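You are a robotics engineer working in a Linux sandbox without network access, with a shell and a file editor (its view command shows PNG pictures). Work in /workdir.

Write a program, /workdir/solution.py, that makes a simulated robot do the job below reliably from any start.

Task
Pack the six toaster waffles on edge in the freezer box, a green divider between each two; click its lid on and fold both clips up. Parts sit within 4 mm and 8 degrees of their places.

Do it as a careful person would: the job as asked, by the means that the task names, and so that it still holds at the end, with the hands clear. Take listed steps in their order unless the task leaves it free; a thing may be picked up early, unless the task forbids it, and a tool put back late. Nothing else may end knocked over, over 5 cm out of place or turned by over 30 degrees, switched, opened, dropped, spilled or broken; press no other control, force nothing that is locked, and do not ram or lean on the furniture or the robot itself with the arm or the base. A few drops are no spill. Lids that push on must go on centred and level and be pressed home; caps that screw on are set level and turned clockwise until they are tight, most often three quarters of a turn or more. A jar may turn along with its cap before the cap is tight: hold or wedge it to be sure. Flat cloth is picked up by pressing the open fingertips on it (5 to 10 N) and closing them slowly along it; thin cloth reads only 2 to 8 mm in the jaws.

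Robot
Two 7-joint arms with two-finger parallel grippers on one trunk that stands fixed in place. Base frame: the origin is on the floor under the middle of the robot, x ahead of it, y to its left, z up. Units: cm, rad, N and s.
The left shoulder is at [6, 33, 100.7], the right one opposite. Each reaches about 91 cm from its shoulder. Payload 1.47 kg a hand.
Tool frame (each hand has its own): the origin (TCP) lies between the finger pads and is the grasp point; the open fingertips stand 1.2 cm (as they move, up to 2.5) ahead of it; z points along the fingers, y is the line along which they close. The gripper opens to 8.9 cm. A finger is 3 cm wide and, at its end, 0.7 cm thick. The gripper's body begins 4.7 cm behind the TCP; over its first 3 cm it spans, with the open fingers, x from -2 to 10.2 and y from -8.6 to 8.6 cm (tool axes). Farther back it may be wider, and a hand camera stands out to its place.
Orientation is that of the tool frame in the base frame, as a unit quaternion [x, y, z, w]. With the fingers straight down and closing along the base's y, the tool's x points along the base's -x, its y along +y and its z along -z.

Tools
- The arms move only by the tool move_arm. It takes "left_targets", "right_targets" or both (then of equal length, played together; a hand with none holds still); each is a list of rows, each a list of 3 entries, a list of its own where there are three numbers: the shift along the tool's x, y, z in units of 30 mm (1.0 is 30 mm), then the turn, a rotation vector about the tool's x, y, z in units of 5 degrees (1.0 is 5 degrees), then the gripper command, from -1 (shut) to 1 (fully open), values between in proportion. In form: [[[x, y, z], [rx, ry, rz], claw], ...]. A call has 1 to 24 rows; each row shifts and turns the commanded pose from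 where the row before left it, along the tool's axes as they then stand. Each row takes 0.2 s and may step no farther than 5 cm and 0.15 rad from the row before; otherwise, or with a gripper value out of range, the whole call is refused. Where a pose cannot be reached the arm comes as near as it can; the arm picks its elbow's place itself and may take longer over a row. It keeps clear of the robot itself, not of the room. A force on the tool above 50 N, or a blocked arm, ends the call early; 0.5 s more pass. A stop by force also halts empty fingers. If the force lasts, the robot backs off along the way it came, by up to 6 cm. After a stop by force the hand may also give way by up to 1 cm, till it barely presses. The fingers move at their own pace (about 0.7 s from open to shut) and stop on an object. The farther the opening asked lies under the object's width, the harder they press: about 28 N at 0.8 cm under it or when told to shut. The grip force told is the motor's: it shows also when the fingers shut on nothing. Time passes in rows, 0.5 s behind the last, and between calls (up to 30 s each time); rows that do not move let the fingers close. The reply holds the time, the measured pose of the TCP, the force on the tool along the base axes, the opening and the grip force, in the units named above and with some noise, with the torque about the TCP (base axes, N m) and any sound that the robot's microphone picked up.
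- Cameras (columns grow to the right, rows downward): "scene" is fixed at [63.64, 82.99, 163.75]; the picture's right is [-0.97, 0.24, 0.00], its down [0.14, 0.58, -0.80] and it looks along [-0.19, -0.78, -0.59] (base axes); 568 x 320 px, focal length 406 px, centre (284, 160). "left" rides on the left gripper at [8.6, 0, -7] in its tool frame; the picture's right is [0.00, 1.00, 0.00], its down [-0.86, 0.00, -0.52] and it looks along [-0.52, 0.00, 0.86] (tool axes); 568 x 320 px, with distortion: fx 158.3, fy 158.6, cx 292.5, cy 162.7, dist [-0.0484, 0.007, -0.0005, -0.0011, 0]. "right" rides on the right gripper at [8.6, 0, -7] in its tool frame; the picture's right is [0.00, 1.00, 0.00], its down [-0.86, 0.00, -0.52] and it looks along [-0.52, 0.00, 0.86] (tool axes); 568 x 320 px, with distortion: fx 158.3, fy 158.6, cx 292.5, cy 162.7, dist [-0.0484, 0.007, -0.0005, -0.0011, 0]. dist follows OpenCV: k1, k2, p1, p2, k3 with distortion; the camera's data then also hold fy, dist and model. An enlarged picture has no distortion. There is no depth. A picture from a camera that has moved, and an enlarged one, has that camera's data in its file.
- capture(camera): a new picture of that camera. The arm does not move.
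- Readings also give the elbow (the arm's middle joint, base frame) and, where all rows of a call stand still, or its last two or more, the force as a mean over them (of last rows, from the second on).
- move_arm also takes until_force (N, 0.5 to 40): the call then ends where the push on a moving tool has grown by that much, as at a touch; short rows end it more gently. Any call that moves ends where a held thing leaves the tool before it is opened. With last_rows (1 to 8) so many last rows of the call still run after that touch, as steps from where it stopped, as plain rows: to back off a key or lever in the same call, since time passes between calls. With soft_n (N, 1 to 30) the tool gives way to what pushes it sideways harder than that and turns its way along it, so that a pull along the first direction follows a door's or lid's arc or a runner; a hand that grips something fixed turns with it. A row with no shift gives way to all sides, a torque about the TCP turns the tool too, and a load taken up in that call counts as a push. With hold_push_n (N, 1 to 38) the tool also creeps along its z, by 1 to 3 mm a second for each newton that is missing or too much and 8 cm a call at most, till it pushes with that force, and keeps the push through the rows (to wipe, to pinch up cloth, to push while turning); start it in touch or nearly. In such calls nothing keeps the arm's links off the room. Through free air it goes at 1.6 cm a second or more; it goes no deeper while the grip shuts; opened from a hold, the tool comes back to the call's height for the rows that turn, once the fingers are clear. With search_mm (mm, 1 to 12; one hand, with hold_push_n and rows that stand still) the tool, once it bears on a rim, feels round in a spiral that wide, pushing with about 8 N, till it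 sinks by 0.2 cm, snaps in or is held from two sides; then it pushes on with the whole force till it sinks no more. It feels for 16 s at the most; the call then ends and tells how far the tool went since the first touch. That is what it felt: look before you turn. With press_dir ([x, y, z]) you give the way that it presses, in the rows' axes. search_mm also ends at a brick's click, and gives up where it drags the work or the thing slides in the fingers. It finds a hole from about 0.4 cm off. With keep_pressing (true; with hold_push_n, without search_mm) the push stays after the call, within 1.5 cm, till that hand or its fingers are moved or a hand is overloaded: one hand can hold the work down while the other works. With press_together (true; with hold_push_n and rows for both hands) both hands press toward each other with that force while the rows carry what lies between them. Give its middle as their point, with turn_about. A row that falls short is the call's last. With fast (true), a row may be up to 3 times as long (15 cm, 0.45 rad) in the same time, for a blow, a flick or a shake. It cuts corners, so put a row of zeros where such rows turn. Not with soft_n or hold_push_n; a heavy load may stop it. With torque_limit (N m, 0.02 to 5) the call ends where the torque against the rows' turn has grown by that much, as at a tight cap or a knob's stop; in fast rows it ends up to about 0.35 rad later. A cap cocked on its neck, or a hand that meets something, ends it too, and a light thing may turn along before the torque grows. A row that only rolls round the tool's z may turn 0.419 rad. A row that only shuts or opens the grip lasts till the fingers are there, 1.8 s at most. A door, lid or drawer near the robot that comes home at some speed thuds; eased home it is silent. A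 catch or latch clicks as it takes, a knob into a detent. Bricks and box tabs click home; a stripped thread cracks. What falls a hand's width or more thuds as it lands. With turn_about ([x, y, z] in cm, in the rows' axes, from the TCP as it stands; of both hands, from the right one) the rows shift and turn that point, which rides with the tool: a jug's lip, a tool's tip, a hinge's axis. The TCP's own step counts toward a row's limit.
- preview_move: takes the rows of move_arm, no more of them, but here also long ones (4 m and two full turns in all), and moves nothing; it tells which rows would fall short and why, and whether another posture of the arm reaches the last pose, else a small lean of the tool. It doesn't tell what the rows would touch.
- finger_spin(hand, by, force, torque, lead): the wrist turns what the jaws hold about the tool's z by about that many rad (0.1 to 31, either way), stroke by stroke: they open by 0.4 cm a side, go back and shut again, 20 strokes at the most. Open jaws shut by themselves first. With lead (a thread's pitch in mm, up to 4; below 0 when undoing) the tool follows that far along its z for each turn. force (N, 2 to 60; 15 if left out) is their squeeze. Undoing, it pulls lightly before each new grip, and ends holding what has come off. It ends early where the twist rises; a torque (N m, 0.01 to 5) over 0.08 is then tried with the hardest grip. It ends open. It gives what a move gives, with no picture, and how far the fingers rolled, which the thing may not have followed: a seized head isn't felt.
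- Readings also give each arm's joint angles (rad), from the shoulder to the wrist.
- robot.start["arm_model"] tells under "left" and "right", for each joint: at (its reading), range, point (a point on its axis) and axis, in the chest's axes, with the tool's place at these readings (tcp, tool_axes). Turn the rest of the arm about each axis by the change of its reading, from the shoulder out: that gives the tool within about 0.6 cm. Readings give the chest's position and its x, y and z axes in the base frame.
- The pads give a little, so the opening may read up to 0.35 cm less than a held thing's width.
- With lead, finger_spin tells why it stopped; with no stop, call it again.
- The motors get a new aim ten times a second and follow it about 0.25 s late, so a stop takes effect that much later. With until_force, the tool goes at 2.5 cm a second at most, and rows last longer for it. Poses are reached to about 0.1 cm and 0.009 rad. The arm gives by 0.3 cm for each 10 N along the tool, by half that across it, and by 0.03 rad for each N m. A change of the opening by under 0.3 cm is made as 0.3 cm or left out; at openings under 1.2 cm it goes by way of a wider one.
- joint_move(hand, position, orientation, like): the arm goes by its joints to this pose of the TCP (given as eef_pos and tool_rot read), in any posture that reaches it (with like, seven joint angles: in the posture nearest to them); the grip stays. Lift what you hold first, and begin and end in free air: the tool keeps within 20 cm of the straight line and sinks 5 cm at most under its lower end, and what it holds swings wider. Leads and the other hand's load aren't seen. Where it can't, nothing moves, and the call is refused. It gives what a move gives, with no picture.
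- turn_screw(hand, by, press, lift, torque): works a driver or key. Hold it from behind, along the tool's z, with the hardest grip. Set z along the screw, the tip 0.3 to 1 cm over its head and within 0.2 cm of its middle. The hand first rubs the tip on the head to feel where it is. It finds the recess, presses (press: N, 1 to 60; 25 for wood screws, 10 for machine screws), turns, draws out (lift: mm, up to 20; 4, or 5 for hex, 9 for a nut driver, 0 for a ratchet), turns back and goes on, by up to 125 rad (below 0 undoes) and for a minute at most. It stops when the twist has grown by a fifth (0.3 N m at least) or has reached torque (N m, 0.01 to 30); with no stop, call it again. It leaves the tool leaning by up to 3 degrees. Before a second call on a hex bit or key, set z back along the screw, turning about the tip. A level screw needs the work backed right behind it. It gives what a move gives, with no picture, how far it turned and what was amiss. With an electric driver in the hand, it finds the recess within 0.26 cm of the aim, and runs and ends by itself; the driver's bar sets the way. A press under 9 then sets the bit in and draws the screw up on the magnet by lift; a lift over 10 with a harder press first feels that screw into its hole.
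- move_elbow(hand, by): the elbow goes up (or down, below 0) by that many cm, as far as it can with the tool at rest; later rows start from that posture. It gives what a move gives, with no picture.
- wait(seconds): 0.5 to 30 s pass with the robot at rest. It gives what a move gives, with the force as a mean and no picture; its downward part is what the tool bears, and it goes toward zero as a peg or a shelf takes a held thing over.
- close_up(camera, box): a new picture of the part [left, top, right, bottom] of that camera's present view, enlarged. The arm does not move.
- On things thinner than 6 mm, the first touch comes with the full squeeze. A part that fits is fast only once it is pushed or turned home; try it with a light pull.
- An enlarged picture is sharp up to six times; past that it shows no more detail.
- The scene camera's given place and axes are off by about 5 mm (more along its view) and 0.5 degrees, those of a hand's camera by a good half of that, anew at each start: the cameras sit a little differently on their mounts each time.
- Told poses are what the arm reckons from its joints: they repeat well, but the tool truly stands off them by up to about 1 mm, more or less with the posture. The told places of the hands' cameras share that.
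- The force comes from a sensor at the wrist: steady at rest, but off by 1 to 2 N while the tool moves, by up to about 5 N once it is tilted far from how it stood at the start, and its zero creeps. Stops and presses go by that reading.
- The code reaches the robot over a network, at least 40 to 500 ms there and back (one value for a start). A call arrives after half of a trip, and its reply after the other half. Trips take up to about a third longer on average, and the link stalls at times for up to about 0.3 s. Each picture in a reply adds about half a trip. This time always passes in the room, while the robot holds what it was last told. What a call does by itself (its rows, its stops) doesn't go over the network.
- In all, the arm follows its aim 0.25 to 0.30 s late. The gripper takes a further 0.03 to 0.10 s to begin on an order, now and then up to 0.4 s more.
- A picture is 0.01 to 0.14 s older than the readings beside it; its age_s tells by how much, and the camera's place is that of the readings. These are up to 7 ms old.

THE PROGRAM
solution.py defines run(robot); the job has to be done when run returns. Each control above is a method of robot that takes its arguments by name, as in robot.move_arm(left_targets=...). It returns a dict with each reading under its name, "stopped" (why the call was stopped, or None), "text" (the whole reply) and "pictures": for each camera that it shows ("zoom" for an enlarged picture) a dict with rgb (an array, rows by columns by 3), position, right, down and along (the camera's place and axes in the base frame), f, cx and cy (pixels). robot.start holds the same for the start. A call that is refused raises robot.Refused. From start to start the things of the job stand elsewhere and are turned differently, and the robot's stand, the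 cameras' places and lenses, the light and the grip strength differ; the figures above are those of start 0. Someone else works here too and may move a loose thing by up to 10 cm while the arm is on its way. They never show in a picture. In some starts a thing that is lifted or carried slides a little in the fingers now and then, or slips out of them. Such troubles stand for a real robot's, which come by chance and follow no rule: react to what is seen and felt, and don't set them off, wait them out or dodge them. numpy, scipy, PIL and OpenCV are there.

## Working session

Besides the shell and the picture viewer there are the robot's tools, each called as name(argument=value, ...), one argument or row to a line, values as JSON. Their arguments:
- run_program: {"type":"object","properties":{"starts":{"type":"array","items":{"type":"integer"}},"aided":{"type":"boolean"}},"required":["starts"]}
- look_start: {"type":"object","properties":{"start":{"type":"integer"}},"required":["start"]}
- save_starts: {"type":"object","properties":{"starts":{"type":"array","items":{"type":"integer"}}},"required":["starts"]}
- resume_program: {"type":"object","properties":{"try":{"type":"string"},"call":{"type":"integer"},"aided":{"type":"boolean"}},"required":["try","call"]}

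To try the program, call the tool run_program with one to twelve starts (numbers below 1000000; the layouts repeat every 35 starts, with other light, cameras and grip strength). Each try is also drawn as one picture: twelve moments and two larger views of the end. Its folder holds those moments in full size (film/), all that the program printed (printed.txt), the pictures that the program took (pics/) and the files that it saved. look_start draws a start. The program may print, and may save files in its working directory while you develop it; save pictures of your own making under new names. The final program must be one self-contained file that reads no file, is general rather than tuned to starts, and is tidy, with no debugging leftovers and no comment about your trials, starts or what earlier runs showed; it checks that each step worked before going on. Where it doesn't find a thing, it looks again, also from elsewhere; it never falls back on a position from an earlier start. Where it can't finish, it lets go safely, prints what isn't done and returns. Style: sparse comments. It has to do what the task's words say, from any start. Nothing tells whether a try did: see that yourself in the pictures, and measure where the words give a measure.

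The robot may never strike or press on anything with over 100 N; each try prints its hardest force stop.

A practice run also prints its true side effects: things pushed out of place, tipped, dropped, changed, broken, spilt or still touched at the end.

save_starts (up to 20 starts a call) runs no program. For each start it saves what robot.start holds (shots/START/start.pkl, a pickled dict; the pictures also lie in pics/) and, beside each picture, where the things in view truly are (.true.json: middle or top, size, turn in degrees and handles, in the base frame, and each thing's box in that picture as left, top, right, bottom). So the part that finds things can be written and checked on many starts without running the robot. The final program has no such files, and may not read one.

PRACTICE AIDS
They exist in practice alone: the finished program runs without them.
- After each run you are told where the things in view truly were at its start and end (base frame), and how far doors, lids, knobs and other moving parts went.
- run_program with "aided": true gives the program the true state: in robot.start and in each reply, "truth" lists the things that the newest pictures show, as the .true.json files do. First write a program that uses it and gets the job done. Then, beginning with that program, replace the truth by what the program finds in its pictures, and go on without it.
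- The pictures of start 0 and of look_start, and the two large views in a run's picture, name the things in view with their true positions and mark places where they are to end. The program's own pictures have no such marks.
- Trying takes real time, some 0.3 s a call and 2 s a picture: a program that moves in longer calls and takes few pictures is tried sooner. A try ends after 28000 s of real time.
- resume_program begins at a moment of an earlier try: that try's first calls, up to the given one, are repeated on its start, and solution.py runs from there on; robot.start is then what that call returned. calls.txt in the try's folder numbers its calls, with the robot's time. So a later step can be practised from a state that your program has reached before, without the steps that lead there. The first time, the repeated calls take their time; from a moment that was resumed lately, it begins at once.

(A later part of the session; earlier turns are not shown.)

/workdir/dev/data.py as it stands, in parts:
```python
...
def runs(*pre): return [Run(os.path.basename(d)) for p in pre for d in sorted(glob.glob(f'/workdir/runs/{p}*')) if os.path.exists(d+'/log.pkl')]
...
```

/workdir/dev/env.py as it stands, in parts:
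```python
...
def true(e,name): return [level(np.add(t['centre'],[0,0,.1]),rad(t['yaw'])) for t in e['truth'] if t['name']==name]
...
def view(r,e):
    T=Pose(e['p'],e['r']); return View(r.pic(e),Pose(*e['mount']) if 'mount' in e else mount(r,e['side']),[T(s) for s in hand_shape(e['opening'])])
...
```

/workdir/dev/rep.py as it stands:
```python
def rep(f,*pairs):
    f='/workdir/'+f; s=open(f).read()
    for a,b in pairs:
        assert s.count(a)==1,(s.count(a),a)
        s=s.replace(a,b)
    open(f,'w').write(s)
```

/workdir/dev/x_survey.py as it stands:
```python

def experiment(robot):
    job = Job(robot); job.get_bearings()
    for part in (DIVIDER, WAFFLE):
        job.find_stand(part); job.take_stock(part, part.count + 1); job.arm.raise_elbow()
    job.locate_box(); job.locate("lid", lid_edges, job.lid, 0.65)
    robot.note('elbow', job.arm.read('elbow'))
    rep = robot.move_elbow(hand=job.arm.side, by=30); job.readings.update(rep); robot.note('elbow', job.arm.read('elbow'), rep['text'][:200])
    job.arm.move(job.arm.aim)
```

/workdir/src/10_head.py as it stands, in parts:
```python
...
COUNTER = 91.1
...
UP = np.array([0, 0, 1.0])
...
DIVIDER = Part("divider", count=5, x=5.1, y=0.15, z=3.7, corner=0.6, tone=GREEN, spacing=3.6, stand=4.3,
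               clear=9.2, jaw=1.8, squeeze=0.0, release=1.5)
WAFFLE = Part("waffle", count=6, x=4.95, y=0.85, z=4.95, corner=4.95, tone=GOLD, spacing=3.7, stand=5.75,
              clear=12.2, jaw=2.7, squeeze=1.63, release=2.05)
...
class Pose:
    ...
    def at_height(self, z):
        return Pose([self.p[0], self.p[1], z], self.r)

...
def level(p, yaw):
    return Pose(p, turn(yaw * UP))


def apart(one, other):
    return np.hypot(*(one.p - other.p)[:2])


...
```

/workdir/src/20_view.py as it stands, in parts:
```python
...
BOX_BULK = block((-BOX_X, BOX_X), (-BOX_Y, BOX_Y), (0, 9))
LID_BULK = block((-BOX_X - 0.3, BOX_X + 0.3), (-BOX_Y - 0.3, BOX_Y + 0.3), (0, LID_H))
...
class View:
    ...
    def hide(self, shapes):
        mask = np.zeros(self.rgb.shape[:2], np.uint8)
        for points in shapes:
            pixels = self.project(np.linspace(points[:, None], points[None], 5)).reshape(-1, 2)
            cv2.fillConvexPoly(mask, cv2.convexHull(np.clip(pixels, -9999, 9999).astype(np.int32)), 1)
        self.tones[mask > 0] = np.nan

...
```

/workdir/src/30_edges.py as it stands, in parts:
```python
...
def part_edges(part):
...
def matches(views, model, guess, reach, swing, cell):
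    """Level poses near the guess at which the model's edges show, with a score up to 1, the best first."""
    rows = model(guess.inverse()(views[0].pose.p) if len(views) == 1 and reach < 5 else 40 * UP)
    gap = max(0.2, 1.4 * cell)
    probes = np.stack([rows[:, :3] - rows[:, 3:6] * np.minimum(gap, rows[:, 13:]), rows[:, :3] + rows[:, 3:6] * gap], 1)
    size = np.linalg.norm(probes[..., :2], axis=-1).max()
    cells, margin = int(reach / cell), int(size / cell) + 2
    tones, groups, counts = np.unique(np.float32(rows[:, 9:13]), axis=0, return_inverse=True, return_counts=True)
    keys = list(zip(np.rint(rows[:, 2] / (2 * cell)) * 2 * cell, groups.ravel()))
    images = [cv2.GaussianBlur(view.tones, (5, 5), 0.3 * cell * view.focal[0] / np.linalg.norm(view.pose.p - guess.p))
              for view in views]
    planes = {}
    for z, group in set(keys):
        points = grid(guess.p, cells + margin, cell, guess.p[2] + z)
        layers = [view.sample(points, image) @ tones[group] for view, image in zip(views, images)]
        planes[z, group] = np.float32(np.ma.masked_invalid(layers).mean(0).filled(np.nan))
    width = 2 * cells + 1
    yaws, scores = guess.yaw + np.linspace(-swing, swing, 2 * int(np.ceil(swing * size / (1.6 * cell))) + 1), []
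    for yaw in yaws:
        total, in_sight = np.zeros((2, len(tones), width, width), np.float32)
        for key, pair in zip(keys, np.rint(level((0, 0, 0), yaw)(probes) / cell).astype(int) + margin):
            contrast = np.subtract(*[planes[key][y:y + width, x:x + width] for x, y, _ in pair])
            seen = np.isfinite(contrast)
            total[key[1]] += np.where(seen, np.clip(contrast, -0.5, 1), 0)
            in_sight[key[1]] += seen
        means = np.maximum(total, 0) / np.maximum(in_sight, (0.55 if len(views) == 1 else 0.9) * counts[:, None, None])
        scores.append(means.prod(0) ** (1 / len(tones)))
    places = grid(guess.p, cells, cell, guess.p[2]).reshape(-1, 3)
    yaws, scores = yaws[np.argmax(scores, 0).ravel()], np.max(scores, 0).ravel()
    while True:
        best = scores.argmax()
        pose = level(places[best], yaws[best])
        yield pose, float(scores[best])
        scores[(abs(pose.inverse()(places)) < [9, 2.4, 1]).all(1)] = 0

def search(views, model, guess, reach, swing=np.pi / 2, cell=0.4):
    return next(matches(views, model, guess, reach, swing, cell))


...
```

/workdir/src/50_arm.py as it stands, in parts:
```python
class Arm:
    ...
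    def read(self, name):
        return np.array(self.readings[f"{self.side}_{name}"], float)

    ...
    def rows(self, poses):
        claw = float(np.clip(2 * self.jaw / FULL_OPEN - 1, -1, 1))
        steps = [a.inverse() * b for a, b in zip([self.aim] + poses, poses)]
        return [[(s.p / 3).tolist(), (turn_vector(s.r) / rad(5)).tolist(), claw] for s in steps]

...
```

run_program(
  starts=[148,1003,1006,1009,1012,1015,1018,1021,1024,1027,1030,1033],
  aided=true,
)

```text
start 148: the program ran to its end; ended at 77 s after 56 calls; force stops 0; side effects: none; picture: runs/019_start148/film.png
truly, at the start (base frame, cm): freezer box middle [68.2, -23.7, 94.3], turned -130.0 degrees; divider middle [45.5, -16.4, 95.3], turned -61.0 degrees; divider middle [48.6, -14.6, 95.3], turned -61.0 degrees; divider middle [51.8, -12.9, 95.3], turned -61.0 degrees; divider middle [54.9, -11.2, 95.3], turned -61.0 degrees; divider middle [58.1, -9.4, 95.3], turned -61.0 degrees; toaster waffle middle [34.6, -7.3, 96.7], turned -43.0 degrees; toaster waffle middle [37.1, -4.6, 96.7], turned -43.0 degrees; toaster waffle middle [39.6, -1.9, 96.7], turned -43.0 degrees; toaster waffle middle [42.2, 0.8, 96.7], turned -43.0 degrees; toaster waffle middle [44.7, 3.5, 96.7], turned -43.0 degrees; toaster waffle middle [47.2, 6.2, 96.7], turned -43.0 degrees; freezer box lid middle [83.2, -42.0, 94.5], turned -47.0 degrees; toast rack middle [40.9, -0.6, 93.2], turned -43.0 degrees; divider holder middle [51.8, -12.9, 92.4], turned -61.0 degrees; right box clip middle [63.2, -29.8, 95.9], turned to 90.0 degrees (shut 0.0, open 90.0)
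truly, at the end (base frame, cm): freezer box middle [68.2, -23.7, 94.3], turned -130.0 degrees; divider middle [45.5, -16.4, 95.3], turned -61.0 degrees; divider middle [48.6, -14.6, 95.3], turned -61.0 degrees; divider middle [51.8, -12.9, 95.3], turned -61.0 degrees; divider middle [54.9, -11.2, 95.3], turned -61.0 degrees; divider middle [58.1, -9.4, 95.3], turned -61.0 degrees; toaster waffle middle [34.6, -7.3, 96.7], turned -43.0 degrees; toaster waffle middle [37.1, -4.6, 96.7], turned -43.0 degrees; toaster waffle middle [39.6, -1.9, 96.7], turned -43.0 degrees; toaster waffle middle [42.2, 0.8, 96.7], turned -43.0 degrees; toaster waffle middle [44.7, 3.5, 96.7], turned -43.0 degrees; toaster waffle middle [47.2, 6.2, 96.7], turned -43.0 degrees; freezer box lid middle [83.2, -42.0, 94.5], turned -47.0 degrees; right box clip middle [63.2, -29.8, 95.9], turned to 90.0 degrees (shut 0.0, open 90.0); left box clip middle [73.2, -17.7, 95.9], turned to 90.0 degrees (shut 0.0, open 90.0); waffle plate middle [97.7, -22.5, 92.2], turned -135.0 degrees
truly, parts that move: right box clip turns from 0 (shut) to 90 (open) degrees: 90 at the start, 90 to 90 on the way, 90 at the end; left box clip turns from 0 (shut) to 90 (open) degrees: 90 at the start, 90 to 90 on the way, 90 at the end

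start 1003: the program ran to its end; ended at 80 s after 63 calls; force stops 0; side effects: none; picture: runs/019_start1003/film.png
truly, at the start (base frame, cm): freezer box middle [57.8, -26.2, 94.3], turned -46.0 degrees; divider middle [43.5, -16.5, 95.3], turned -48.0 degrees; divider middle [46.1, -14.1, 95.3], turned -48.0 degrees; divider middle [48.8, -11.7, 95.3], turned -48.0 degrees; divider middle [51.5, -9.3, 95.3], turned -48.0 degrees; divider middle [54.2, -6.9, 95.3], turned -48.0 degrees; toaster waffle middle [29.9, -9.5, 96.7], turned -41.0 degrees; toaster waffle middle [32.3, -6.7, 96.7], turned -41.0 degrees; toaster waffle middle [34.7, -3.8, 96.7], turned -41.0 degrees; toaster waffle middle [37.1, -1.0, 96.7], turned -41.0 degrees; toaster waffle middle [39.6, 1.8, 96.7], turned -41.0 degrees; toaster waffle middle [42.0, 4.6, 96.7], turned -41.0 degrees; freezer box lid middle [78.7, -47.4, 94.5], turned 74.0 degrees; toast rack middle [35.9, -2.4, 93.2], turned -41.0 degrees; batter bowl middle [52.8, 13.0, 95.5], turned -135.0 degrees; divider holder middle [48.8, -11.7, 92.4], turned -48.0 degrees
truly, at the end (base frame, cm): freezer box middle [57.8, -26.2, 94.3], turned -46.0 degrees; divider middle [43.5, -16.5, 95.3], turned -48.0 degrees; divider middle [46.1, -14.1, 95.3], turned -48.0 degrees; divider middle [48.8, -11.7, 95.3], turned -48.0 degrees; divider middle [51.5, -9.3, 95.3], turned -48.0 degrees; divider middle [54.2, -6.9, 95.3], turned -48.0 degrees; toaster waffle middle [29.9, -9.5, 96.7], turned -41.0 degrees; toaster waffle middle [32.3, -6.7, 96.7], turned -41.0 degrees; toaster waffle middle [34.7, -3.8, 96.7], turned -41.0 degrees; toaster waffle middle [37.1, -1.0, 96.7], turned -41.0 degrees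; toaster waffle middle [39.6, 1.8, 96.7], turned -41.0 degrees; toaster waffle middle [42.0, 4.6, 96.7], turned -41.0 degrees; freezer box lid middle [78.7, -47.4, 94.5], turned 74.0 degrees; right box clip middle [63.2, -31.9, 95.9], turned to 90.0 degrees (shut 0.0, open 90.0); left box clip middle [52.4, -20.6, 95.9], turned to 90.0 degrees (shut 0.0, open 90.0); waffle plate middle [90.7, -22.5, 92.2], turned -135.0 degrees
truly, parts that move: right box clip turns from 0 (shut) to 90 (open) degrees: 90 at the start, 90 to 90 on the way, 90 at the end; left box clip turns from 0 (shut) to 90 (open) degrees: 90 at the start, 90 to 90 on the way, 90 at the end; cane syrup bottle flip lid turns from 0 (shut) to 150 (open) degrees: -0 at the start, -0 to -0 on the way, -0 at the end

start 1006: the program ran to its end; ended at 69 s after 51 calls; force stops 0; side effects: none; picture: runs/019_start1006/film.png
truly, at the start (base frame, cm): freezer box middle [62.8, -29.7, 94.3], turned -52.0 degrees; divider middle [46.1, -20.8, 95.3], turned -55.0 degrees; divider middle [49.0, -18.7, 95.3], turned -55.0 degrees; divider middle [52.0, -16.6, 95.3], turned -55.0 degrees; divider middle [54.9, -14.6, 95.3], turned -55.0 degrees; divider middle [57.9, -12.5, 95.3], turned -55.0 degrees; toaster waffle middle [34.1, -13.3, 96.7], turned -49.0 degrees; toaster waffle middle [36.9, -10.9, 96.7], turned -49.0 degrees; toaster waffle middle [39.7, -8.4, 96.7], turned -49.0 degrees; toaster waffle middle [42.5, -6.0, 96.7], turned -49.0 degrees; toaster waffle middle [45.3, -3.5, 96.7], turned -49.0 degrees; toaster waffle middle [48.0, -1.1, 96.7], turned -49.0 degrees; freezer box lid middle [77.5, -49.1, 94.5], turned 24.0 degrees; toast rack middle [41.1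, -7.2, 93.2], turned -49.0 degrees; batter bowl middle [56.4, 9.4, 95.5], turned -135.0 degrees; divider holder middle [52.0, -16.6, 92.4], turned -55.0 degrees
truly, at the end (base frame, cm): freezer box middle [62.8, -29.7, 94.3], turned -52.0 degrees; divider middle [46.1, -20.8, 95.3], turned -55.0 degrees; divider middle [49.0, -18.7, 95.3], turned -55.0 degrees; divider middle [52.0, -16.6, 95.3], turned -55.0 degrees; divider middle [54.9, -14.6, 95.3], turned -55.0 degrees; divider middle [57.9, -12.5, 95.3], turned -55.0 degrees; toaster waffle middle [34.1, -13.3, 96.7], turned -49.0 degrees; toaster waffle middle [36.9, -10.9, 96.7], turned -49.0 degrees; toaster waffle middle [39.7, -8.4, 96.7], turned -49.0 degrees; toaster waffle middle [42.5, -6.0, 96.7], turned -49.0 degrees; toaster waffle middle [45.3, -3.5, 96.7], turned -49.0 degrees; toaster waffle middle [48.0, -1.1, 96.7], turned -49.0 degrees; freezer box lid middle [77.5, -49.1, 94.5], turned 24.0 degrees; right box clip middle [67.7, -35.8, 95.9], turned to 90.0 degrees (shut 0.0, open 90.0); left box clip middle [58.0, -23.5, 95.9], turned to 90.0 degrees (shut 0.0, open 90.0); batter ladle middle [68.5, -11.4, 94.0], turned -45.0 degrees
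truly, parts that move: left box clip turns from 0 (shut) to 90 (open) degrees: 90 at the start, 90 to 90 on the way, 90 at the end; right box clip turns from 0 (shut) to 90 (open) degrees: 90 at the start, 90 to 90 on the way, 90 at the end

start 1009: the program ran to its end; ended at 99 s after 56 calls; force stops 0; side effects: none; picture: runs/019_start1009/film.png
truly, at the start (base frame, cm): freezer box middle [59.6, -18.6, 94.3], turned 140.0 degrees; divider middle [46.2, -10.9, 95.3], turned -39.0 degrees; divider middle [48.4, -8.1, 95.3], turned -39.0 degrees; divider middle [50.7, -5.3, 95.3], turned -39.0 degrees; divider middle [53.0, -2.5, 95.3], turned -39.0 degrees; divider middle [55.2, 0.3, 95.3], turned -39.0 degrees; toaster waffle middle [30.6, -5.8, 96.7], turned -45.0 degrees; toaster waffle middle [33.3, -3.1, 96.7], turned -45.0 degrees; toaster waffle middle [35.9, -0.5, 96.7], turned -45.0 degrees; toaster waffle middle [38.5, 2.1, 96.7], turned -45.0 degrees; toaster waffle middle [41.1, 4.7, 96.7], turned -45.0 degrees; toaster waffle middle [43.7, 7.3, 96.7], turned -45.0 degrees; freezer box lid middle [73.9, -35.7, 94.5], turned -156.0 degrees; toast rack middle [37.2, 0.8, 93.2], turned -45.0 degrees; right box clip middle [53.6, -13.5, 95.9], turned to 90.0 degrees (shut 0.0, open 90.0); divider holder middle [50.7, -5.3, 92.4], turned -39.0 degrees
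truly, at the end (base frame, cm): freezer box middle [59.6, -18.6, 94.3], turned 140.0 degrees; divider middle [46.2, -10.9, 95.3], turned -39.0 degrees; divider middle [48.4, -8.1, 95.3], turned -39.0 degrees; divider middle [50.7, -5.3, 95.3], turned -39.0 degrees; divider middle [53.0, -2.5, 95.3], turned -39.0 degrees; divider middle [55.2, 0.3, 95.3], turned -39.0 degrees; toaster waffle middle [30.6, -5.8, 96.7], turned -45.0 degrees; toaster waffle middle [33.3, -3.1, 96.7], turned -45.0 degrees; toaster waffle middle [35.9, -0.5, 96.7], turned -45.0 degrees; toaster waffle middle [38.5, 2.1, 96.7], turned -45.0 degrees; toaster waffle middle [41.1, 4.7, 96.7], turned -45.0 degrees; toaster waffle middle [43.7, 7.3, 96.7], turned -45.0 degrees; freezer box lid middle [73.9, -35.7, 94.5], turned -156.0 degrees; left box clip middle [65.6, -23.7, 95.9], turned to 90.0 degrees (shut 0.0, open 90.0); right box clip middle [53.6, -13.5, 95.9], turned to 90.0 degrees (shut 0.0, open 90.0); batter ladle middle [68.5, -4.4, 94.0], turned -45.0 degrees
truly, parts that move: right box clip turns from 0 (shut) to 90 (open) degrees: 90 at the start, 90 to 90 on the way, 90 at the end; left box clip turns from 0 (shut) to 90 (open) degrees: 90 at the start, 90 to 90 on the way, 90 at the end

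start 1012: the program ran to its end; ended at 80 s after 63 calls; force stops 0; side effects: none; picture: runs/019_start1012/film.png
truly, at the start (base frame, cm): freezer box middle [65.0, 25.7, 94.3], turned -3.0 degrees; divider middle [52.3, 18.1, 95.3], turned 15.0 degrees; divider middle [51.3, 21.6, 95.3], turned 15.0 degrees; divider middle [50.4, 25.1, 95.3], turned 15.0 degrees; divider middle [49.4, 28.5, 95.3], turned 15.0 degrees; divider middle [48.5, 32.0, 95.3], turned 15.0 degrees; toaster waffle middle [37.2, 17.9, 96.8], turned 3.0 degrees; toaster waffle middle [37.0, 21.6, 96.8], turned 2.0 degrees; toaster waffle middle [36.9, 25.3, 96.7], turned 2.0 degrees; toaster waffle middle [36.8, 29.0, 96.8], turned 2.0 degrees; toaster waffle middle [36.5, 32.7, 96.8], turned 2.0 degrees; toaster waffle middle [36.3, 36.4, 96.8], turned 3.0 degrees; freezer box lid middle [85.5, 28.9, 94.5], turned -179.0 degrees; batter bowl middle [38.2, 51.5, 95.5], turned -90.0 degrees; toast rack middle [36.8, 27.2, 93.2], turned 2.0 degrees; divider holder middle [50.4, 25.1, 92.4], turned 15.0 degrees
truly, at the end (base frame, cm): freezer box middle [65.0, 25.7, 94.3], turned -3.0 degrees; divider middle [52.3, 18.1, 95.3], turned 15.0 degrees; divider middle [51.3, 21.6, 95.3], turned 15.0 degrees; divider middle [50.4, 25.1, 95.3], turned 15.0 degrees; divider middle [49.4, 28.5, 95.3], turned 15.0 degrees; divider middle [48.5, 32.0, 95.3], turned 15.0 degrees; toaster waffle middle [37.2, 17.9, 96.8], turned 3.0 degrees; toaster waffle middle [37.0, 21.6, 96.8], turned 2.0 degrees; toaster waffle middle [36.9, 25.3, 96.7], turned 2.0 degrees; toaster waffle middle [36.8, 29.0, 96.8], turned 2.0 degrees; toaster waffle middle [36.5, 32.7, 96.8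], turned 2.0 degrees; toaster waffle middle [36.3, 36.4, 96.8], turned 3.0 degrees; freezer box lid middle [85.5, 28.9, 94.5], turned -179.0 degrees; right box clip middle [72.9, 25.3, 95.9], turned to 90.0 degrees (shut 0.0, open 90.0); batter ladle middle [61.5, 45.3, 94.0], turned 0.0 degrees; waffle plate middle [90.0, 53.2, 92.2], turned -90.0 degrees
truly, parts that move: left box clip turns from 0 (shut) to 90 (open) degrees: 90 at the start, 90 to 90 on the way, 90 at the end; right box clip turns from 0 (shut) to 90 (open) degrees: 90 at the start, 90 to 90 on the way, 90 at the end

start 1015: the program ran to its end; ended at 79 s after 62 calls; force stops 0; side effects: none; picture: runs/019_start1015/film.png
truly, at the start (base frame, cm): freezer box middle [60.1, -22.3, 94.3], turned -38.0 degrees; divider middle [46.8, -12.5, 95.3], turned -39.0 degrees; divider middle [49.0, -9.7, 95.3], turned -39.0 degrees; divider middle [51.3, -6.8, 95.3], turned -39.0 degrees; divider middle [53.5, -4.0, 95.3], turned -39.0 degrees; divider middle [55.7, -1.2, 95.3], turned -39.0 degrees; toaster waffle middle [32.7, -5.3, 96.7], turned -49.0 degrees; toaster waffle middle [35.5, -2.9, 96.7], turned -49.0 degrees; toaster waffle middle [38.3, -0.4, 96.7], turned -49.0 degrees; toaster waffle middle [41.1, 2.0, 96.7], turned -49.0 degrees; toaster waffle middle [43.9, 4.4, 96.7], turned -49.0 degrees; toaster waffle middle [46.7, 6.8, 96.7], turned -49.0 degrees; freezer box lid middle [78.6, -36.2, 94.5], turned -116.0 degrees; toast rack middle [39.7, 0.8, 93.2], turned -49.0 degrees; divider holder middle [51.3, -6.8, 92.4], turned -39.0 degrees; left box clip middle [53.9, -17.6, 95.9], turned to 90.0 degrees (shut 0.0, open 90.0)
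truly, at the end (base frame, cm): freezer box middle [60.1, -22.3, 94.3], turned -38.0 degrees; divider middle [46.8, -12.5, 95.3], turned -39.0 degrees; divider middle [49.0, -9.7, 95.3], turned -39.0 degrees; divider middle [51.3, -6.8, 95.3], turned -39.0 degrees; divider middle [53.5, -4.0, 95.3], turned -39.0 degrees; divider middle [55.7, -1.2, 95.3], turned -39.0 degrees; toaster waffle middle [32.7, -5.3, 96.7], turned -49.0 degrees; toaster waffle middle [35.5, -2.9, 96.7], turned -49.0 degrees; toaster waffle middle [38.3, -0.4, 96.7], turned -49.0 degrees; toaster waffle middle [41.1, 2.0, 96.7], turned -49.0 degrees; toaster waffle middle [43.9, 4.4, 96.7], turned -49.0 degrees; toaster waffle middle [46.7, 6.8, 96.7], turned -49.0 degrees; freezer box lid middle [78.6, -36.2, 94.5], turned -116.0 degrees; right box clip middle [66.3, -27.1, 95.9], turned to 90.0 degrees (shut 0.0, open 90.0); left box clip middle [53.9, -17.6, 95.9], turned to 90.0 degrees (shut 0.0, open 90.0); batter ladle middle [68.5, -4.4, 94.0], turned -45.0 degrees
truly, parts that move: left box clip turns from 0 (shut) to 90 (open) degrees: 90 at the start, 90 to 90 on the way, 90 at the end; right box clip turns from 0 (shut) to 90 (open) degrees: 90 at the start, 90 to 90 on the way, 90 at the end

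start 1018: the program ran to its end; ended at 71 s after 56 calls; force stops 0; side effects: none; picture: runs/019_start1018/film.png
truly, at the start (base frame, cm): freezer box middle [65.8, -12.8, 94.3], turned 142.0 degrees; divider middle [48.4, -8.2, 95.3], turned -47.0 degrees; divider middle [51.0, -5.7, 95.3], turned -47.0 degrees; divider middle [53.6, -3.3, 95.3], turned -47.0 degrees; divider middle [56.3, -0.8, 95.3], turned -47.0 degrees; divider middle [58.9, 1.6, 95.3], turned -47.0 degrees; toaster waffle middle [39.1, 3.7, 96.7], turned -54.0 degrees; toaster waffle middle [42.1, 5.8, 96.7], turned -54.0 degrees; toaster waffle middle [45.1, 8.0, 96.7], turned -54.0 degrees; toaster waffle middle [48.1, 10.2, 96.7], turned -54.0 degrees; toaster waffle middle [51.1, 12.3, 96.7], turned -54.0 degrees; toaster waffle middle [54.1, 14.5, 96.7], turned -54.0 degrees; freezer box lid middle [89.7, -33.8, 94.5], turned 22.0 degrees; toast rack middle [46.6, 9.1, 93.2], turned -54.0 degrees; divider holder middle [53.6, -3.3, 92.4], turned -47.0 degrees; right box clip middle [59.6, -7.9, 95.9], turned to 90.0 degrees (shut 0.0, open 90.0)
truly, at the end (base frame, cm): freezer box middle [65.8, -12.8, 94.3], turned 142.0 degrees; divider middle [48.4, -8.2, 95.3], turned -47.0 degrees; divider middle [51.0, -5.7, 95.3], turned -47.0 degrees; divider middle [53.6, -3.3, 95.3], turned -47.0 degrees; divider middle [56.3, -0.8, 95.3], turned -47.0 degrees; divider middle [58.9, 1.6, 95.3], turned -47.0 degrees; toaster waffle middle [39.1, 3.7, 96.7], turned -54.0 degrees; toaster waffle middle [42.1, 5.8, 96.7], turned -54.0 degrees; toaster waffle middle [45.1, 8.0, 96.7], turned -54.0 degrees; toaster waffle middle [48.1, 10.2, 96.7], turned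 -54.0 degrees; toaster waffle middle [51.1, 12.3, 96.7], turned -54.0 degrees; toaster waffle middle [54.1, 14.5, 96.7], turned -54.0 degrees; freezer box lid middle [89.7, -33.8, 94.5], turned 22.0 degrees; left box clip middle [71.9, -17.6, 95.9], turned to 90.0 degrees (shut 0.0, open 90.0); right box clip middle [59.6, -7.9, 95.9], turned to 90.0 degrees (shut 0.0, open 90.0); batter ladle middle [75.5, 2.7, 94.0], turned -45.0 degrees
truly, parts that move: right box clip turns from 0 (shut) to 90 (open) degrees: 90 at the start, 90 to 90 on the way, 90 at the end; left box clip turns from 0 (shut) to 90 (open) degrees: 90 at the start, 90 to 90 on the way, 90 at the end

start 1021: the program ran to its end; ended at 73 s after 63 calls; force stops 0; side effects: none; picture: runs/019_start1021/film.png
truly, at the start (base frame, cm): freezer box middle [65.0, -34.0, 94.3], turned -31.0 degrees; divider middle [51.6, -23.8, 95.3], turned -44.0 degrees; divider middle [54.1, -21.2, 95.3], turned -44.0 degrees; divider middle [56.6, -18.5, 95.3], turned -44.0 degrees; divider middle [59.1, -15.9, 95.3], turned -44.0 degrees; divider middle [61.5, -13.3, 95.3], turned -44.0 degrees; toaster waffle middle [34.5, -14.6, 96.7], turned -55.0 degrees; toaster waffle middle [37.5, -12.5, 96.7], turned -55.0 degrees; toaster waffle middle [40.5, -10.4, 96.7], turned -55.0 degrees; toaster waffle middle [43.6, -8.3, 96.7], turned -55.0 degrees; toaster waffle middle [46.6, -6.2, 96.7], turned -55.0 degrees; toaster waffle middle [49.6, -4.0, 96.7], turned -55.0 degrees; freezer box lid middle [81.4, -49.4, 94.5], turned -22.0 degrees; toast rack middle [42.1, -9.3, 93.2], turned -55.0 degrees; batter bowl middle [59.9, 5.9, 95.5], turned -135.0 degrees; left box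 clip middle [58.2, -30.0, 95.9], turned to 90.0 degrees (shut 0.0, open 90.0)
truly, at the end (base frame, cm): freezer box middle [65.0, -34.0, 94.3], turned -31.0 degrees; divider middle [51.6, -23.8, 95.3], turned -44.0 degrees; divider middle [54.1, -21.2, 95.3], turned -44.0 degrees; divider middle [56.6, -18.5, 95.3], turned -44.0 degrees; divider middle [59.1, -15.9, 95.3], turned -44.0 degrees; divider middle [61.5, -13.3, 95.3], turned -44.0 degrees; toaster waffle middle [34.5, -14.6, 96.7], turned -55.0 degrees; toaster waffle middle [37.5, -12.5, 96.7], turned -55.0 degrees; toaster waffle middle [40.5, -10.4, 96.7], turned -55.0 degrees; toaster waffle middle [43.6, -8.3, 96.7], turned -55.0 degrees; toaster waffle middle [46.6, -6.2, 96.7], turned -55.0 degrees; toaster waffle middle [49.6, -4.0, 96.7], turned -55.0 degrees; freezer box lid middle [81.4, -49.4, 94.5], turned -22.0 degrees; right box clip middle [71.7, -38.0, 95.9], turned to 90.0 degrees (shut 0.0, open 90.0); left box clip middle [58.2, -30.0, 95.9], turned to 90.0 degrees (shut 0.0, open 90.0); waffle plate middle [97.7, -29.6, 92.2], turned -135.0 degrees
truly, parts that move: left box clip turns from 0 (shut) to 90 (open) degrees: 90 at the start, 90 to 90 on the way, 90 at the end; right box clip turns from 0 (shut) to 90 (open) degrees: 90 at the start, 90 to 90 on the way, 90 at the end

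start 1024: the program ran to its end; ended at 77 s after 56 calls; force stops 0; side effects: none; picture: runs/019_start1024/film.png
truly, at the start (base frame, cm): freezer box middle [63.1, -23.1, 94.3], turned 119.0 degrees; divider middle [46.8, -17.4, 95.3], turned -34.0 degrees; divider middle [48.8, -14.4, 95.3], turned -34.0 degrees; divider middle [50.9, -11.5, 95.3], turned -34.0 degrees; divider middle [52.9, -8.5, 95.3], turned -34.0 degrees; divider middle [54.9, -5.5, 95.3], turned -34.0 degrees; toaster waffle middle [34.7, -5.4, 96.7], turned -41.0 degrees; toaster waffle middle [37.2, -2.6, 96.7], turned -41.0 degrees; toaster waffle middle [39.6, 0.2, 96.7], turned -41.0 degrees; toaster waffle middle [42.0, 2.9, 96.7], turned -41.0 degrees; toaster waffle middle [44.5, 5.7, 96.7], turned -41.0 degrees; toaster waffle middle [46.9, 8.5, 96.7], turned -41.0 degrees; freezer box lid middle [79.9, -38.3, 94.5], turned -132.0 degrees; toast rack middle [40.8, 1.6, 93.2], turned -41.0 degrees; batter bowl middle [56.4, 16.5, 95.5], turned -135.0 degrees; divider holder middle [50.9, -11.5, 92.4], turned -34.0 degrees
truly, at the end (base frame, cm): freezer box middle [63.1, -23.1, 94.3], turned 119.0 degrees; divider middle [46.8, -17.4, 95.3], turned -34.0 degrees; divider middle [48.8, -14.4, 95.3], turned -34.0 degrees; divider middle [50.9, -11.5, 95.3], turned -34.0 degrees; divider middle [52.9, -8.5, 95.3], turned -34.0 degrees; divider middle [54.9, -5.5, 95.3], turned -34.0 degrees; toaster waffle middle [34.7, -5.4, 96.7], turned -41.0 degrees; toaster waffle middle [37.2, -2.6, 96.7], turned -41.0 degrees; toaster waffle middle [39.6, 0.2, 96.7], turned -41.0 degrees; toaster waffle middle [42.0, 2.9, 96.7], turned -41.0 degrees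; toaster waffle middle [44.5, 5.7, 96.7], turned -41.0 degrees; toaster waffle middle [46.9, 8.5, 96.7], turned -41.0 degrees; freezer box lid middle [79.9, -38.3, 94.5], turned -132.0 degrees; left box clip middle [66.9, -30.0, 95.9], turned to 90.0 degrees (shut 0.0, open 90.0); right box clip middle [59.3, -16.3, 95.9], turned to 90.0 degrees (shut 0.0, open 90.0); batter ladle middle [68.5, -4.4, 94.0], turned -45.0 degrees
truly, parts that move: right box clip turns from 0 (shut) to 90 (open) degrees: 90 at the start, 90 to 90 on the way, 90 at the end; left box clip turns from 0 (shut) to 90 (open) degrees: 90 at the start, 90 to 90 on the way, 90 at the end

start 1027: the program ran to its end; ended at 69 s after 56 calls; force stops 0; side effects: none; picture: runs/019_start1027/film.png
truly, at the start (base frame, cm): freezer box middle [67.1, -13.6, 94.3], turned -59.0 degrees; divider middle [50.4, -4.0, 95.3], turned -57.0 degrees; divider middle [53.5, -2.0, 95.3], turned -57.0 degrees; divider middle [56.5, -0.1, 95.3], turned -57.0 degrees; divider middle [59.5, 1.9, 95.3], turned -57.0 degrees; divider middle [62.5, 3.8, 95.3], turned -57.0 degrees; toaster waffle middle [39.3, 2.3, 96.7], turned -49.0 degrees; toaster waffle middle [42.0, 4.8, 96.7], turned -49.0 degrees; toaster waffle middle [44.8, 7.2, 96.7], turned -49.0 degrees; toaster waffle middle [47.6, 9.7, 96.7], turned -49.0 degrees; toaster waffle middle [50.4, 12.1, 96.7], turned -49.0 degrees; toaster waffle middle [53.2, 14.5, 96.7], turned -49.0 degrees; freezer box lid middle [84.7, -30.9, 94.5], turned -112.0 degrees; toast rack middle [46.2, 8.4, 93.2], turned -49.0 degrees; divider holder middle [56.5, -0.1, 92.4], turned -57.0 degrees; left box clip middle [63.2, -6.8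, 95.9], turned to 90.0 degrees (shut 0.0, open 90.0)
truly, at the end (base frame, cm): freezer box middle [67.1, -13.6, 94.3], turned -59.0 degrees; divider middle [50.4, -4.0, 95.3], turned -57.0 degrees; divider middle [53.5, -2.0, 95.3], turned -57.0 degrees; divider middle [56.5, -0.1, 95.3], turned -57.0 degrees; divider middle [59.5, 1.9, 95.3], turned -57.0 degrees; divider middle [62.5, 3.8, 95.3], turned -57.0 degrees; toaster waffle middle [39.3, 2.3, 96.7], turned -49.0 degrees; toaster waffle middle [42.0, 4.8, 96.7], turned -49.0 degrees; toaster waffle middle [44.8, 7.2, 96.7], turned -49.0 degrees; toaster waffle middle [47.6, 9.7, 96.7], turned -49.0 degrees; toaster waffle middle [50.4, 12.1, 96.7], turned -49.0 degrees; toaster waffle middle [53.2, 14.5, 96.7], turned -49.0 degrees; freezer box lid middle [84.7, -30.9, 94.5], turned -112.0 degrees; right box clip middle [71.1, -20.3, 95.9], turned to 90.0 degrees (shut 0.0, open 90.0); left box clip middle [63.2, -6.8, 95.9], turned to 90.0 degrees (shut 0.0, open 90.0); batter ladle middle [75.5, 2.7, 94.0], turned -45.0 degrees
truly, parts that move: left box clip turns from 0 (shut) to 90 (open) degrees: 90 at the start, 90 to 90 on the way, 90 at the end; right box clip turns from 0 (shut) to 90 (open) degrees: 90 at the start, 90 to 90 on the way, 90 at the end

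start 1030: the program ran to its end; ended at 89 s after 62 calls; force stops 0; side effects: none; picture: runs/019_start1030/film.png
truly, at the start (base frame, cm): freezer box middle [63.7, -24.8, 94.3], turned -40.0 degrees; divider middle [40.9, -16.8, 95.3], turned -41.0 degrees; divider middle [43.2, -14.0, 95.3], turned -41.0 degrees; divider middle [45.6, -11.3, 95.3], turned -41.0 degrees; divider middle [47.9, -8.6, 95.3], turned -41.0 degrees; divider middle [50.3, -5.9, 95.3], turned -41.0 degrees; toaster waffle middle [33.4, -7.1, 96.7], turned -34.0 degrees; toaster waffle middle [35.5, -4.1, 96.7], turned -34.0 degrees; toaster waffle middle [37.6, -1.0, 96.7], turned -34.0 degrees; toaster waffle middle [39.6, 2.1, 96.7], turned -34.0 degrees; toaster waffle middle [41.7, 5.1, 96.7], turned -34.0 degrees; toaster waffle middle [43.8, 8.2, 96.7], turned -34.0 degrees; freezer box lid middle [76.9, -37.7, 94.5], turned 154.0 degrees; toast rack middle [38.6, 0.5, 93.2], turned -34.0 degrees; divider holder middle [45.6, -11.3, 92.4], turned -41.0 degrees; left box clip middle [57.7, -19.7, 95.9], turned to 90.0 degrees (shut 0.0, open 90.0)
truly, at the end (base frame, cm): freezer box middle [63.7, -24.8, 94.3], turned -40.0 degrees; divider middle [40.9, -16.8, 95.3], turned -41.0 degrees; divider middle [43.2, -14.0, 95.3], turned -41.0 degrees; divider middle [45.6, -11.3, 95.3], turned -41.0 degrees; divider middle [47.9, -8.6, 95.3], turned -41.0 degrees; divider middle [50.3, -5.9, 95.3], turned -41.0 degrees; toaster waffle middle [33.4, -7.1, 96.7], turned -34.0 degrees; toaster waffle middle [35.5, -4.1, 96.7], turned -34.0 degrees; toaster waffle middle [37.6, -1.0, 96.7], turned -34.0 degrees; toaster waffle middle [39.6, 2.1, 96.7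], turned -34.0 degrees; toaster waffle middle [41.7, 5.1, 96.7], turned -34.0 degrees; toaster waffle middle [43.8, 8.2, 96.7], turned -34.0 degrees; freezer box lid middle [76.9, -37.7, 94.5], turned 154.0 degrees; right box clip middle [69.7, -29.9, 95.9], turned to 90.0 degrees (shut 0.0, open 90.0); left box clip middle [57.7, -19.7, 95.9], turned to 90.0 degrees (shut 0.0, open 90.0); waffle plate middle [94.2, -18.9, 92.2], turned -135.0 degrees
truly, parts that move: left box clip turns from 0 (shut) to 90 (open) degrees: 90 at the start, 90 to 90 on the way, 90 at the end; right box clip turns from 0 (shut) to 90 (open) degrees: 90 at the start, 90 to 90 on the way, 90 at the end

start 1033: the program ran to its end; ended at 67 s after 50 calls; force stops 0; side effects: none; picture: runs/019_start1033/film.png
truly, at the start (base frame, cm): freezer box middle [64.5, -22.8, 94.3], turned -45.0 degrees; divider middle [46.1, -12.7, 95.3], turned -61.0 degrees; divider middle [49.2, -10.9, 95.3], turned -61.0 degrees; divider middle [52.3, -9.2, 95.3], turned -61.0 degrees; divider middle [55.5, -7.4, 95.3], turned -61.0 degrees; divider middle [58.6, -5.6, 95.3], turned -61.0 degrees; toaster waffle middle [34.2, -6.9, 96.7], turned -45.0 degrees; toaster waffle middle [36.8, -4.4, 96.7], turned -45.0 degrees; toaster waffle middle [39.5, -1.8, 96.7], turned -45.0 degrees; toaster waffle middle [42.1, 0.8, 96.7], turned -45.0 degrees; toaster waffle middle [44.7, 3.4, 96.7], turned -45.0 degrees; toaster waffle middle [47.4, 6.0, 96.7], turned -45.0 degrees; freezer box lid middle [75.8, -36.2, 94.5], turned -37.0 degrees; toast rack middle [40.8, -0.5, 93.2], turned -45.0 degrees; batter bowl middle [56.4, 16.5, 95.5], turned -135.0 degrees; divider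 holder middle [52.3, -9.2, 92.4], turned -61.0 degrees
truly, at the end (base frame, cm): freezer box middle [64.5, -22.8, 94.3], turned -45.0 degrees; divider middle [46.1, -12.7, 95.3], turned -61.0 degrees; divider middle [49.2, -10.9, 95.3], turned -61.0 degrees; divider middle [52.3, -9.2, 95.3], turned -61.0 degrees; divider middle [55.5, -7.4, 95.3], turned -61.0 degrees; divider middle [58.6, -5.6, 95.3], turned -61.0 degrees; toaster waffle middle [34.2, -6.9, 96.7], turned -45.0 degrees; toaster waffle middle [36.8, -4.4, 96.7], turned -45.0 degrees; toaster waffle middle [39.5, -1.8, 96.7], turned -45.0 degrees; toaster waffle middle [42.1, 0.8, 96.7], turned -45.0 degrees; toaster waffle middle [44.7, 3.4, 96.7], turned -45.0 degrees; toaster waffle middle [47.4, 6.0, 96.7], turned -45.0 degrees; freezer box lid middle [75.8, -36.2, 94.5], turned -37.0 degrees; right box clip middle [70.1, -28.3, 95.9], turned to 90.0 degrees (shut 0.0, open 90.0); left box clip middle [58.9, -17.3, 95.9], turned to 90.0 degrees (shut 0.0, open 90.0); waffle plate middle [94.2, -18.9, 92.2], turned -135.0 degrees
truly, parts that move: left box clip turns from 0 (shut) to 90 (open) degrees: 90 at the start, 90 to 90 on the way, 90 at the end; right box clip turns from 0 (shut) to 90 (open) degrees: 90 at the start, 90 to 90 on the way, 90 at the end
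```

```bash
cd /workdir
cat > dev/t_survey.py <<'EOF'
exec(open('/workdir/dev/env.py').read())
import re
from multiprocessing import Pool
def one(r):
    txt=open(r.dir+'/log.txt').read(); out=r.name[9:].ljust(5)
    L=[e for e in r.log if 'stack' in e]
    def tr(name): return max((true(e,name) for e in L),key=len)
    for key,name in (('dividers','divider'),('waffles','toaster waffle'),('box','freezer box'),('lid','freezer box lid')):
        m=re.search(r'([\d.]+)\)\n# locate \( %s .* -> <(\S+) (\S+) '%key,txt); T=np.mean([t.p for t in tr(name)],0)
        out+=f' {key[0]} {np.hypot(float(m[2])-T[0],float(m[3])-T[1]):.1f}/{m[1]}'
    S=[e for e in L if 'take_stock' in e['stack']]
    for part,name,E in ((DIVIDER,'divider',S[:3]),(WAFFLE,'toaster waffle',S[3:])):
        T=tr(name); V=[view(r,e) for e in E]; B=tr('freezer box')[0].at_height(COUNTER)
        for v in V: v.hide([B(BOX_BULK)])
        c=level(np.mean([t.p for t in T],0),T[0].yaw).at_height(COUNTER+part.stand)
        M=list(itertools.islice(matches(V,part_edges(part),c,21,.6,.2),10))
        good=[s for p,s in M if min(apart(p,t) for t in T)<1.5]; bad=[s for p,s in M if min(apart(p,t) for t in T)>=1.5]
        out+=f' | {len(good)} min {min(good):.2f} false {max(bad):.2f}'
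    return out
if __name__=='__main__':
    for s in Pool(2).map(one,runs('019')): print(s)
EOF
python dev/t_survey.py; tail -n 5 runs/019_start148/log.txt runs/019_start1009/log.txt | cut -c1-250
```

```text
1003  d 0.1/0.42 w 0.5/0.47 b 0.2/0.65 l 0.3/0.85 | 5 min 0.40 false 0.13 | 6 min 0.45 false 0.48
1006  d 0.2/0.56 w 0.6/0.48 b 0.3/0.58 l 0.1/0.81 | 5 min 0.56 false 0.15 | 6 min 0.48 false 0.46
1009  d 0.1/0.63 w 0.3/0.50 b 0.2/0.67 l 0.1/0.84 | 5 min 0.53 false 0.14 | 6 min 0.55 false 0.43
1012  d 0.1/0.56 w 0.4/0.44 b 0.1/0.67 l 0.1/0.91 | 5 min 0.48 false 0.13 | 6 min 0.45 false 0.38
1015  d 0.1/0.62 w 0.4/0.42 b 0.1/0.59 l 0.0/0.83 | 5 min 0.55 false 0.17 | 6 min 0.42 false 0.46
1018  d 0.2/0.55 w 0.4/0.45 b 0.0/0.65 l 0.1/0.85 | 5 min 0.53 false 0.15 | 6 min 0.39 false 0.43
1021  d 0.1/0.44 w 0.4/0.47 b 0.0/0.62 l 0.2/0.83 | 5 min 0.41 false 0.18 | 6 min 0.45 false 0.47
1024  d 0.3/0.53 w 0.5/0.50 b 0.2/0.67 l 0.2/0.83 | 5 min 0.45 false 0.13 | 6 min 0.48 false 0.60
1027  d 0.1/0.54 w 0.6/0.43 b 0.1/0.60 l 0.2/0.84 | 5 min 0.57 false 0.17 | 6 min 0.46 false 0.46
1030  d 0.1/0.56 w 0.3/0.49 b 0.2/0.62 l 0.1/0.79 | 5 min 0.51 false 0.14 | 6 min 0.44 false 0.50
1033  d 0.1/0.46 w 0.4/0.41 b 0.1/0.62 l 0.0/0.80 | 5 min 0.45 false 0.15 | 6 min 0.44 false 0.47
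148   d 0.2/0.54 w 0.4/0.43 b 0.1/0.60 l 0.3/0.85 | 5 min 0.49 false 0.14 | 6 min 0.40 false 0.41
==> runs/019_start148/log.txt <==
left_torque: [-0.07, -0.03, 0.0]
left_opening: 8.88
left_grip_force: 0.0
left_jo
56 t77.4 move_ r n1 p[80.16, -35.81, 113.33] F[0.6, 0.2, 1.3] o8.88/0.0 q[0.2, 0.6, -0.4, 1.1, 0.3, 0.9, -0.1]  

==> runs/019_start1009/log.txt <==
left_torque: [0.03, 0.04, -0.01]
left_opening: 8.88
left_grip_force: 0.0
left_joint
56 t98.6 move_ r n1 p[66.6, -28.21, 113.94] F[-0.2, 0.2, 0.4] o8.88/0.2 q[0.7, 0.2, -0.6, 1.5, 0.1, 1.1, -0.1]  
```

```bash
cd /workdir && cat > dev/t_single.py <<'EOF'
exec(open('/workdir/dev/env.py').read())
from multiprocessing import Pool
def one(r):
    S={}
    for e in r.log:
        if 'stack' not in e or not e['note'].startswith('sight_'): continue
        tool=Pose(e['p'],e['r']); k='/'.join(e['stack'][-2:])
        if len(S.get(k,[]))>11: continue
        v=view(r,e)
        if e['note']=='sight_box':
            T=true(e,'freezer box')[0].at_height(COUNTER); m=box_edges
            if 'set_lid_on' in k:
                L=true(e,'freezer box lid')[0]+-3.5*UP; v.hide([L(LID_BULK)])
        elif e['note']=='sight_lid': T=true(e,'freezer box lid')[0]+-3.5*UP; m=lid_edges
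        else:
            C=[(apart(t,tool),t,p) for n,p in(('divider',DIVIDER),('toaster waffle',WAFFLE)) for t in true(e,n)]
            d,T,p=min(C,key=lambda c:c[0]); m=part_edges(p); k+=p.name
            if d>1.5: continue
        S.setdefault(k,[]).append(search([v],m,T,1.6,.14,.15)[1])
    return S
if __name__=='__main__':
    R=Pool(2).map(one,runs(*os.environ.get('R','017 018').split()))
    for k in sorted({k for S in R for k in S}): print(k.ljust(32),np.array([min(S[k]) for S in R if k in S]))
EOF
python dev/t_single.py
cat > /tmp/e.py <<'EOF'
exec(open('/workdir/dev/rep.py').read())
rep('src/30_edges.py',
('''    tones, groups, counts = np.unique(np.float32(rows[:, 9:13]), axis=0, return_inverse=True, return_counts=True)
''','''    # Each tone has to show on either half of the thing.
    kinds = np.float32(np.column_stack([rows[:, 9:13], np.signbit(rows[:, 1])]))
    kinds, groups, counts = np.unique(kinds, axis=0, return_inverse=True, return_counts=True)
'''),
("@ tones[group]","@ kinds[group, :4]"),
("(2, len(tones), width","(2, len(kinds), width"),
("(1 / len(tones))","(1 / len(kinds))"))
EOF
python /tmp/e.py; echo; python dev/t_single.py; python dev/t_survey.py
```

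```text
carry/sight_box                  [0.58 0.62 0.74 0.82 0.62 0.6 ]
close_lid/sight_box              [0.63 0.77 0.65]
insert_divider/sight_box         [0.79 0.82 0.85 0.81]
is_seated/sight_partdivider      [0.83 0.71 0.19 0.82 0.86]
is_seated/sight_partwaffle       [0.8  0.75 0.79 0.8 ]
locate_closed_box/sight_lid      [0.84 0.85 0.86]
pick/sight_partdivider           [0.95 0.92 0.94 0.96 0.92 0.93]
pick/sight_partwaffle            [0.81 0.89 0.88 0.8 ]
pick_lid/sight_lid               [0.97 0.76 0.87]
set_lid_on/sight_box             [0.51 0.71 0.64]

carry/sight_box                  [0.58 0.61 0.74 0.77 0.62 0.59]
close_lid/sight_box              [0.28 0.77 0.64]
insert_divider/sight_box         [0.79 0.79 0.84 0.8 ]
is_seated/sight_partdivider      [0.83 0.71 0.18 0.82 0.86]
is_seated/sight_partwaffle       [0.8  0.76 0.78 0.78]
locate_closed_box/sight_lid      [0.63 0.85 0.86]
pick/sight_partdivider           [0.95 0.92 0.94 0.96 0.92 0.93]
pick/sight_partwaffle            [0.81 0.88 0.88 0.79]
pick_lid/sight_lid               [0.39 0.75 0.86]
set_lid_on/sight_box             [0.44 0.71 0.64]
1003  d 0.1/0.42 w 0.5/0.47 b 0.2/0.65 l 0.3/0.85 | 5 min 0.34 false 0.12 | 6 min 0.38 false 0.38
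1006  d 0.2/0.56 w 0.6/0.48 b 0.3/0.58 l 0.1/0.81 | 5 min 0.55 false 0.14 | 6 min 0.41 false 0.40
1009  d 0.1/0.63 w 0.3/0.50 b 0.2/0.67 l 0.1/0.84 | 5 min 0.52 false 0.13 | 6 min 0.49 false 0.42
1012  d 0.1/0.56 w 0.4/0.44 b 0.1/0.67 l 0.1/0.91 | 5 min 0.47 false 0.13 | 6 min 0.38 false 0.37
1015  d 0.1/0.62 w 0.4/0.42 b 0.1/0.59 l 0.0/0.83 | 5 min 0.52 false 0.17 | 6 min 0.33 false 0.45
1018  d 0.2/0.55 w 0.4/0.45 b 0.0/0.65 l 0.1/0.85 | 5 min 0.47 false 0.12 | 6 min 0.37 false 0.43
1021  d 0.1/0.44 w 0.4/0.47 b 0.0/0.62 l 0.2/0.83 | 5 min 0.37 false 0.14 | 6 min 0.42 false 0.41
1024  d 0.3/0.53 w 0.5/0.50 b 0.2/0.67 l 0.2/0.83 | 5 min 0.42 false 0.12 | 6 min 0.45 false 0.58
1027  d 0.1/0.54 w 0.6/0.43 b 0.1/0.60 l 0.2/0.84 | 5 min 0.56 false 0.17 | 6 min 0.40 false 0.37
1030  d 0.1/0.56 w 0.3/0.49 b 0.2/0.62 l 0.1/0.79 | 5 min 0.48 false 0.13 | 6 min 0.44 false 0.45
1033  d 0.1/0.46 w 0.4/0.41 b 0.1/0.62 l 0.0/0.80 | 5 min 0.45 false 0.14 | 6 min 0.40 false 0.36
148   d 0.2/0.54 w 0.4/0.43 b 0.1/0.60 l 0.3/0.85 | 5 min 0.46 false 0.12 | 6 min 0.37 false 0.37
```

```bash
cd /workdir && for d in runs/019_start*; do grep -B1 -A1 '^# elbow' $d/log.txt | grep 'elbow\| n0 ' | sed 's/ F\[[^]]*\]//; s/time_s.*//' | tr '\n' ' ' | cut -c1-200; echo; done; grep -B8 ' n0 ' runs/019_start1009/log.txt | grep move_ | cut -c1-140
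```

```text
# elbow [ 16.49 -34.41 128.5 ] 62 t79.4 move_ r n0 p[66.84, -44.53, 114.01] o8.88/0.1 q[-0.1, 0.2, -0.1, 1.5, 0.0, 1.1, -0.0]   # elbow [ 16.49 -34.41 128.5 ]  

# elbow [ 20.3  -32.93 126.79] 50 t67.9 move_ r n0 p[70.69, -41.89, 113.94] o8.88/0.1 q[0.1, 0.3, -0.4, 1.3, 0.1, 1.1, -0.1]   # elbow [ 20.3  -32.93 126.79]  

# elbow [ 15.11 -29.88 128.9 ] 55 t97.4 move_ r n0 p[66.6, -28.21, 113.95] o8.88/0.0 q[0.7, 0.2, -0.6, 1.5, 0.1, 1.1, -0.1]   # elbow [ 15.2  -29.89 128.79]  

# elbow [ 26.5  34.5 122.3] 62 t78.1 move_ l n0 p[78.86, 36.77, 113.77] o8.89/0.1 q[-0.1, 0.6, 0.1, 0.9, -0.0, 1.1, 0.0]   # elbow [ 26.5  34.5 122.3]  

# elbow [ 15.01 -31.59 128.98] 61 t77.7 move_ r n0 p[66.45, -32.48, 113.96] o8.88/0.1 q[0.4, 0.1, -0.4, 1.5, 0.1, 1.1, -0.0]   # elbow [ 15.01 -31.59 128.98]  

# elbow [ 28.1  -29.09 120.3 ] 55 t69.2 move_ r n0 p[79.8, -26.54, 113.8] o8.87/0.1 q[0.3, 0.7, -0.4, 0.8, 0.3, 1.2, -0.1]   # elbow [ 28.11 -29.19 120.3 ]  

# elbow [ 26.09 -41.89 120.8 ] 62 t71.7 move_ r n0 p[77.95, -41.87, 113.84] o8.88/0.1 q[2.7, -0.6, -2.7, 1.0, -0.3, 1.1, 0.1]   # elbow [ 25.5  -38.51 122.5 ]  

# elbow [ 17.71 -30.5  128.01] 55 t75.8 move_ r n0 p[68.97, -32.89, 113.97] o8.88/0.1 q[0.4, 0.2, -0.5, 1.4, 0.2, 1.1, -0.1]   # elbow [ 17.71 -30.5  128.01]  

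# elbow [ 21.8  -29.01 125.61] 55 t67.6 move_ r n0 p[72.61, -27.89, 114.1] o8.89/0.1 q[0.4, 0.4, -0.4, 1.2, 0.2, 1.2, -0.1]   # elbow [ 21.8  -29.01 125.61]  

# elbow [ 25.4  -29.01 122.92] 61 t87.9 move_ r n0 p[75.47, -30.19, 114.09] o8.89/0.0 q[0.1, 0.5, -0.1, 1.0, 0.1, 1.2, -0.0]   # elbow [ 25.2 -31.6 123.4]  

# elbow [ 25.4 -29.4 123. ] 49 t66.4 move_ r n0 p[75.47, -29.4, 113.98] o8.9/0.1 q[0.3, 0.6, -0.4, 1.0, 0.3, 1.3, -0.1]   # elbow [ 25.3  -29.41 123.09]  

# elbow [ 25.51 -31.2  123.11] 55 t76.5 move_ r n0 p[80.16, -35.81, 113.33] o8.88/0.1 q[0.2, 0.6, -0.4, 1.1, 0.3, 0.9, -0.1]   # elbow [ 25.51 -31.2  123.11]  

51 t93.0 move_ r n2 p[69.64, -35.52, 113.91] F[0.0, -0.4, 0.4] o8.88/0.0 q[0.5, 0.3, -0.7, 1.4, 0.3, 1.1, -0.1]  
53 t95.1 move_ r n2 p[66.54, -28.18, 113.94] F[-0.1, -0.4, -0.3] o8.88/0.0 q[0.7, 0.2, -0.7, 1.5, 0.1, 1.1, -0.1]  
55 t97.4 move_ r n0 p[66.6, -28.21, 113.95] F[-0.1, 0.1, 0.4] o8.88/0.0 q[0.7, 0.2, -0.6, 1.5, 0.1, 1.1, -0.1]  
```

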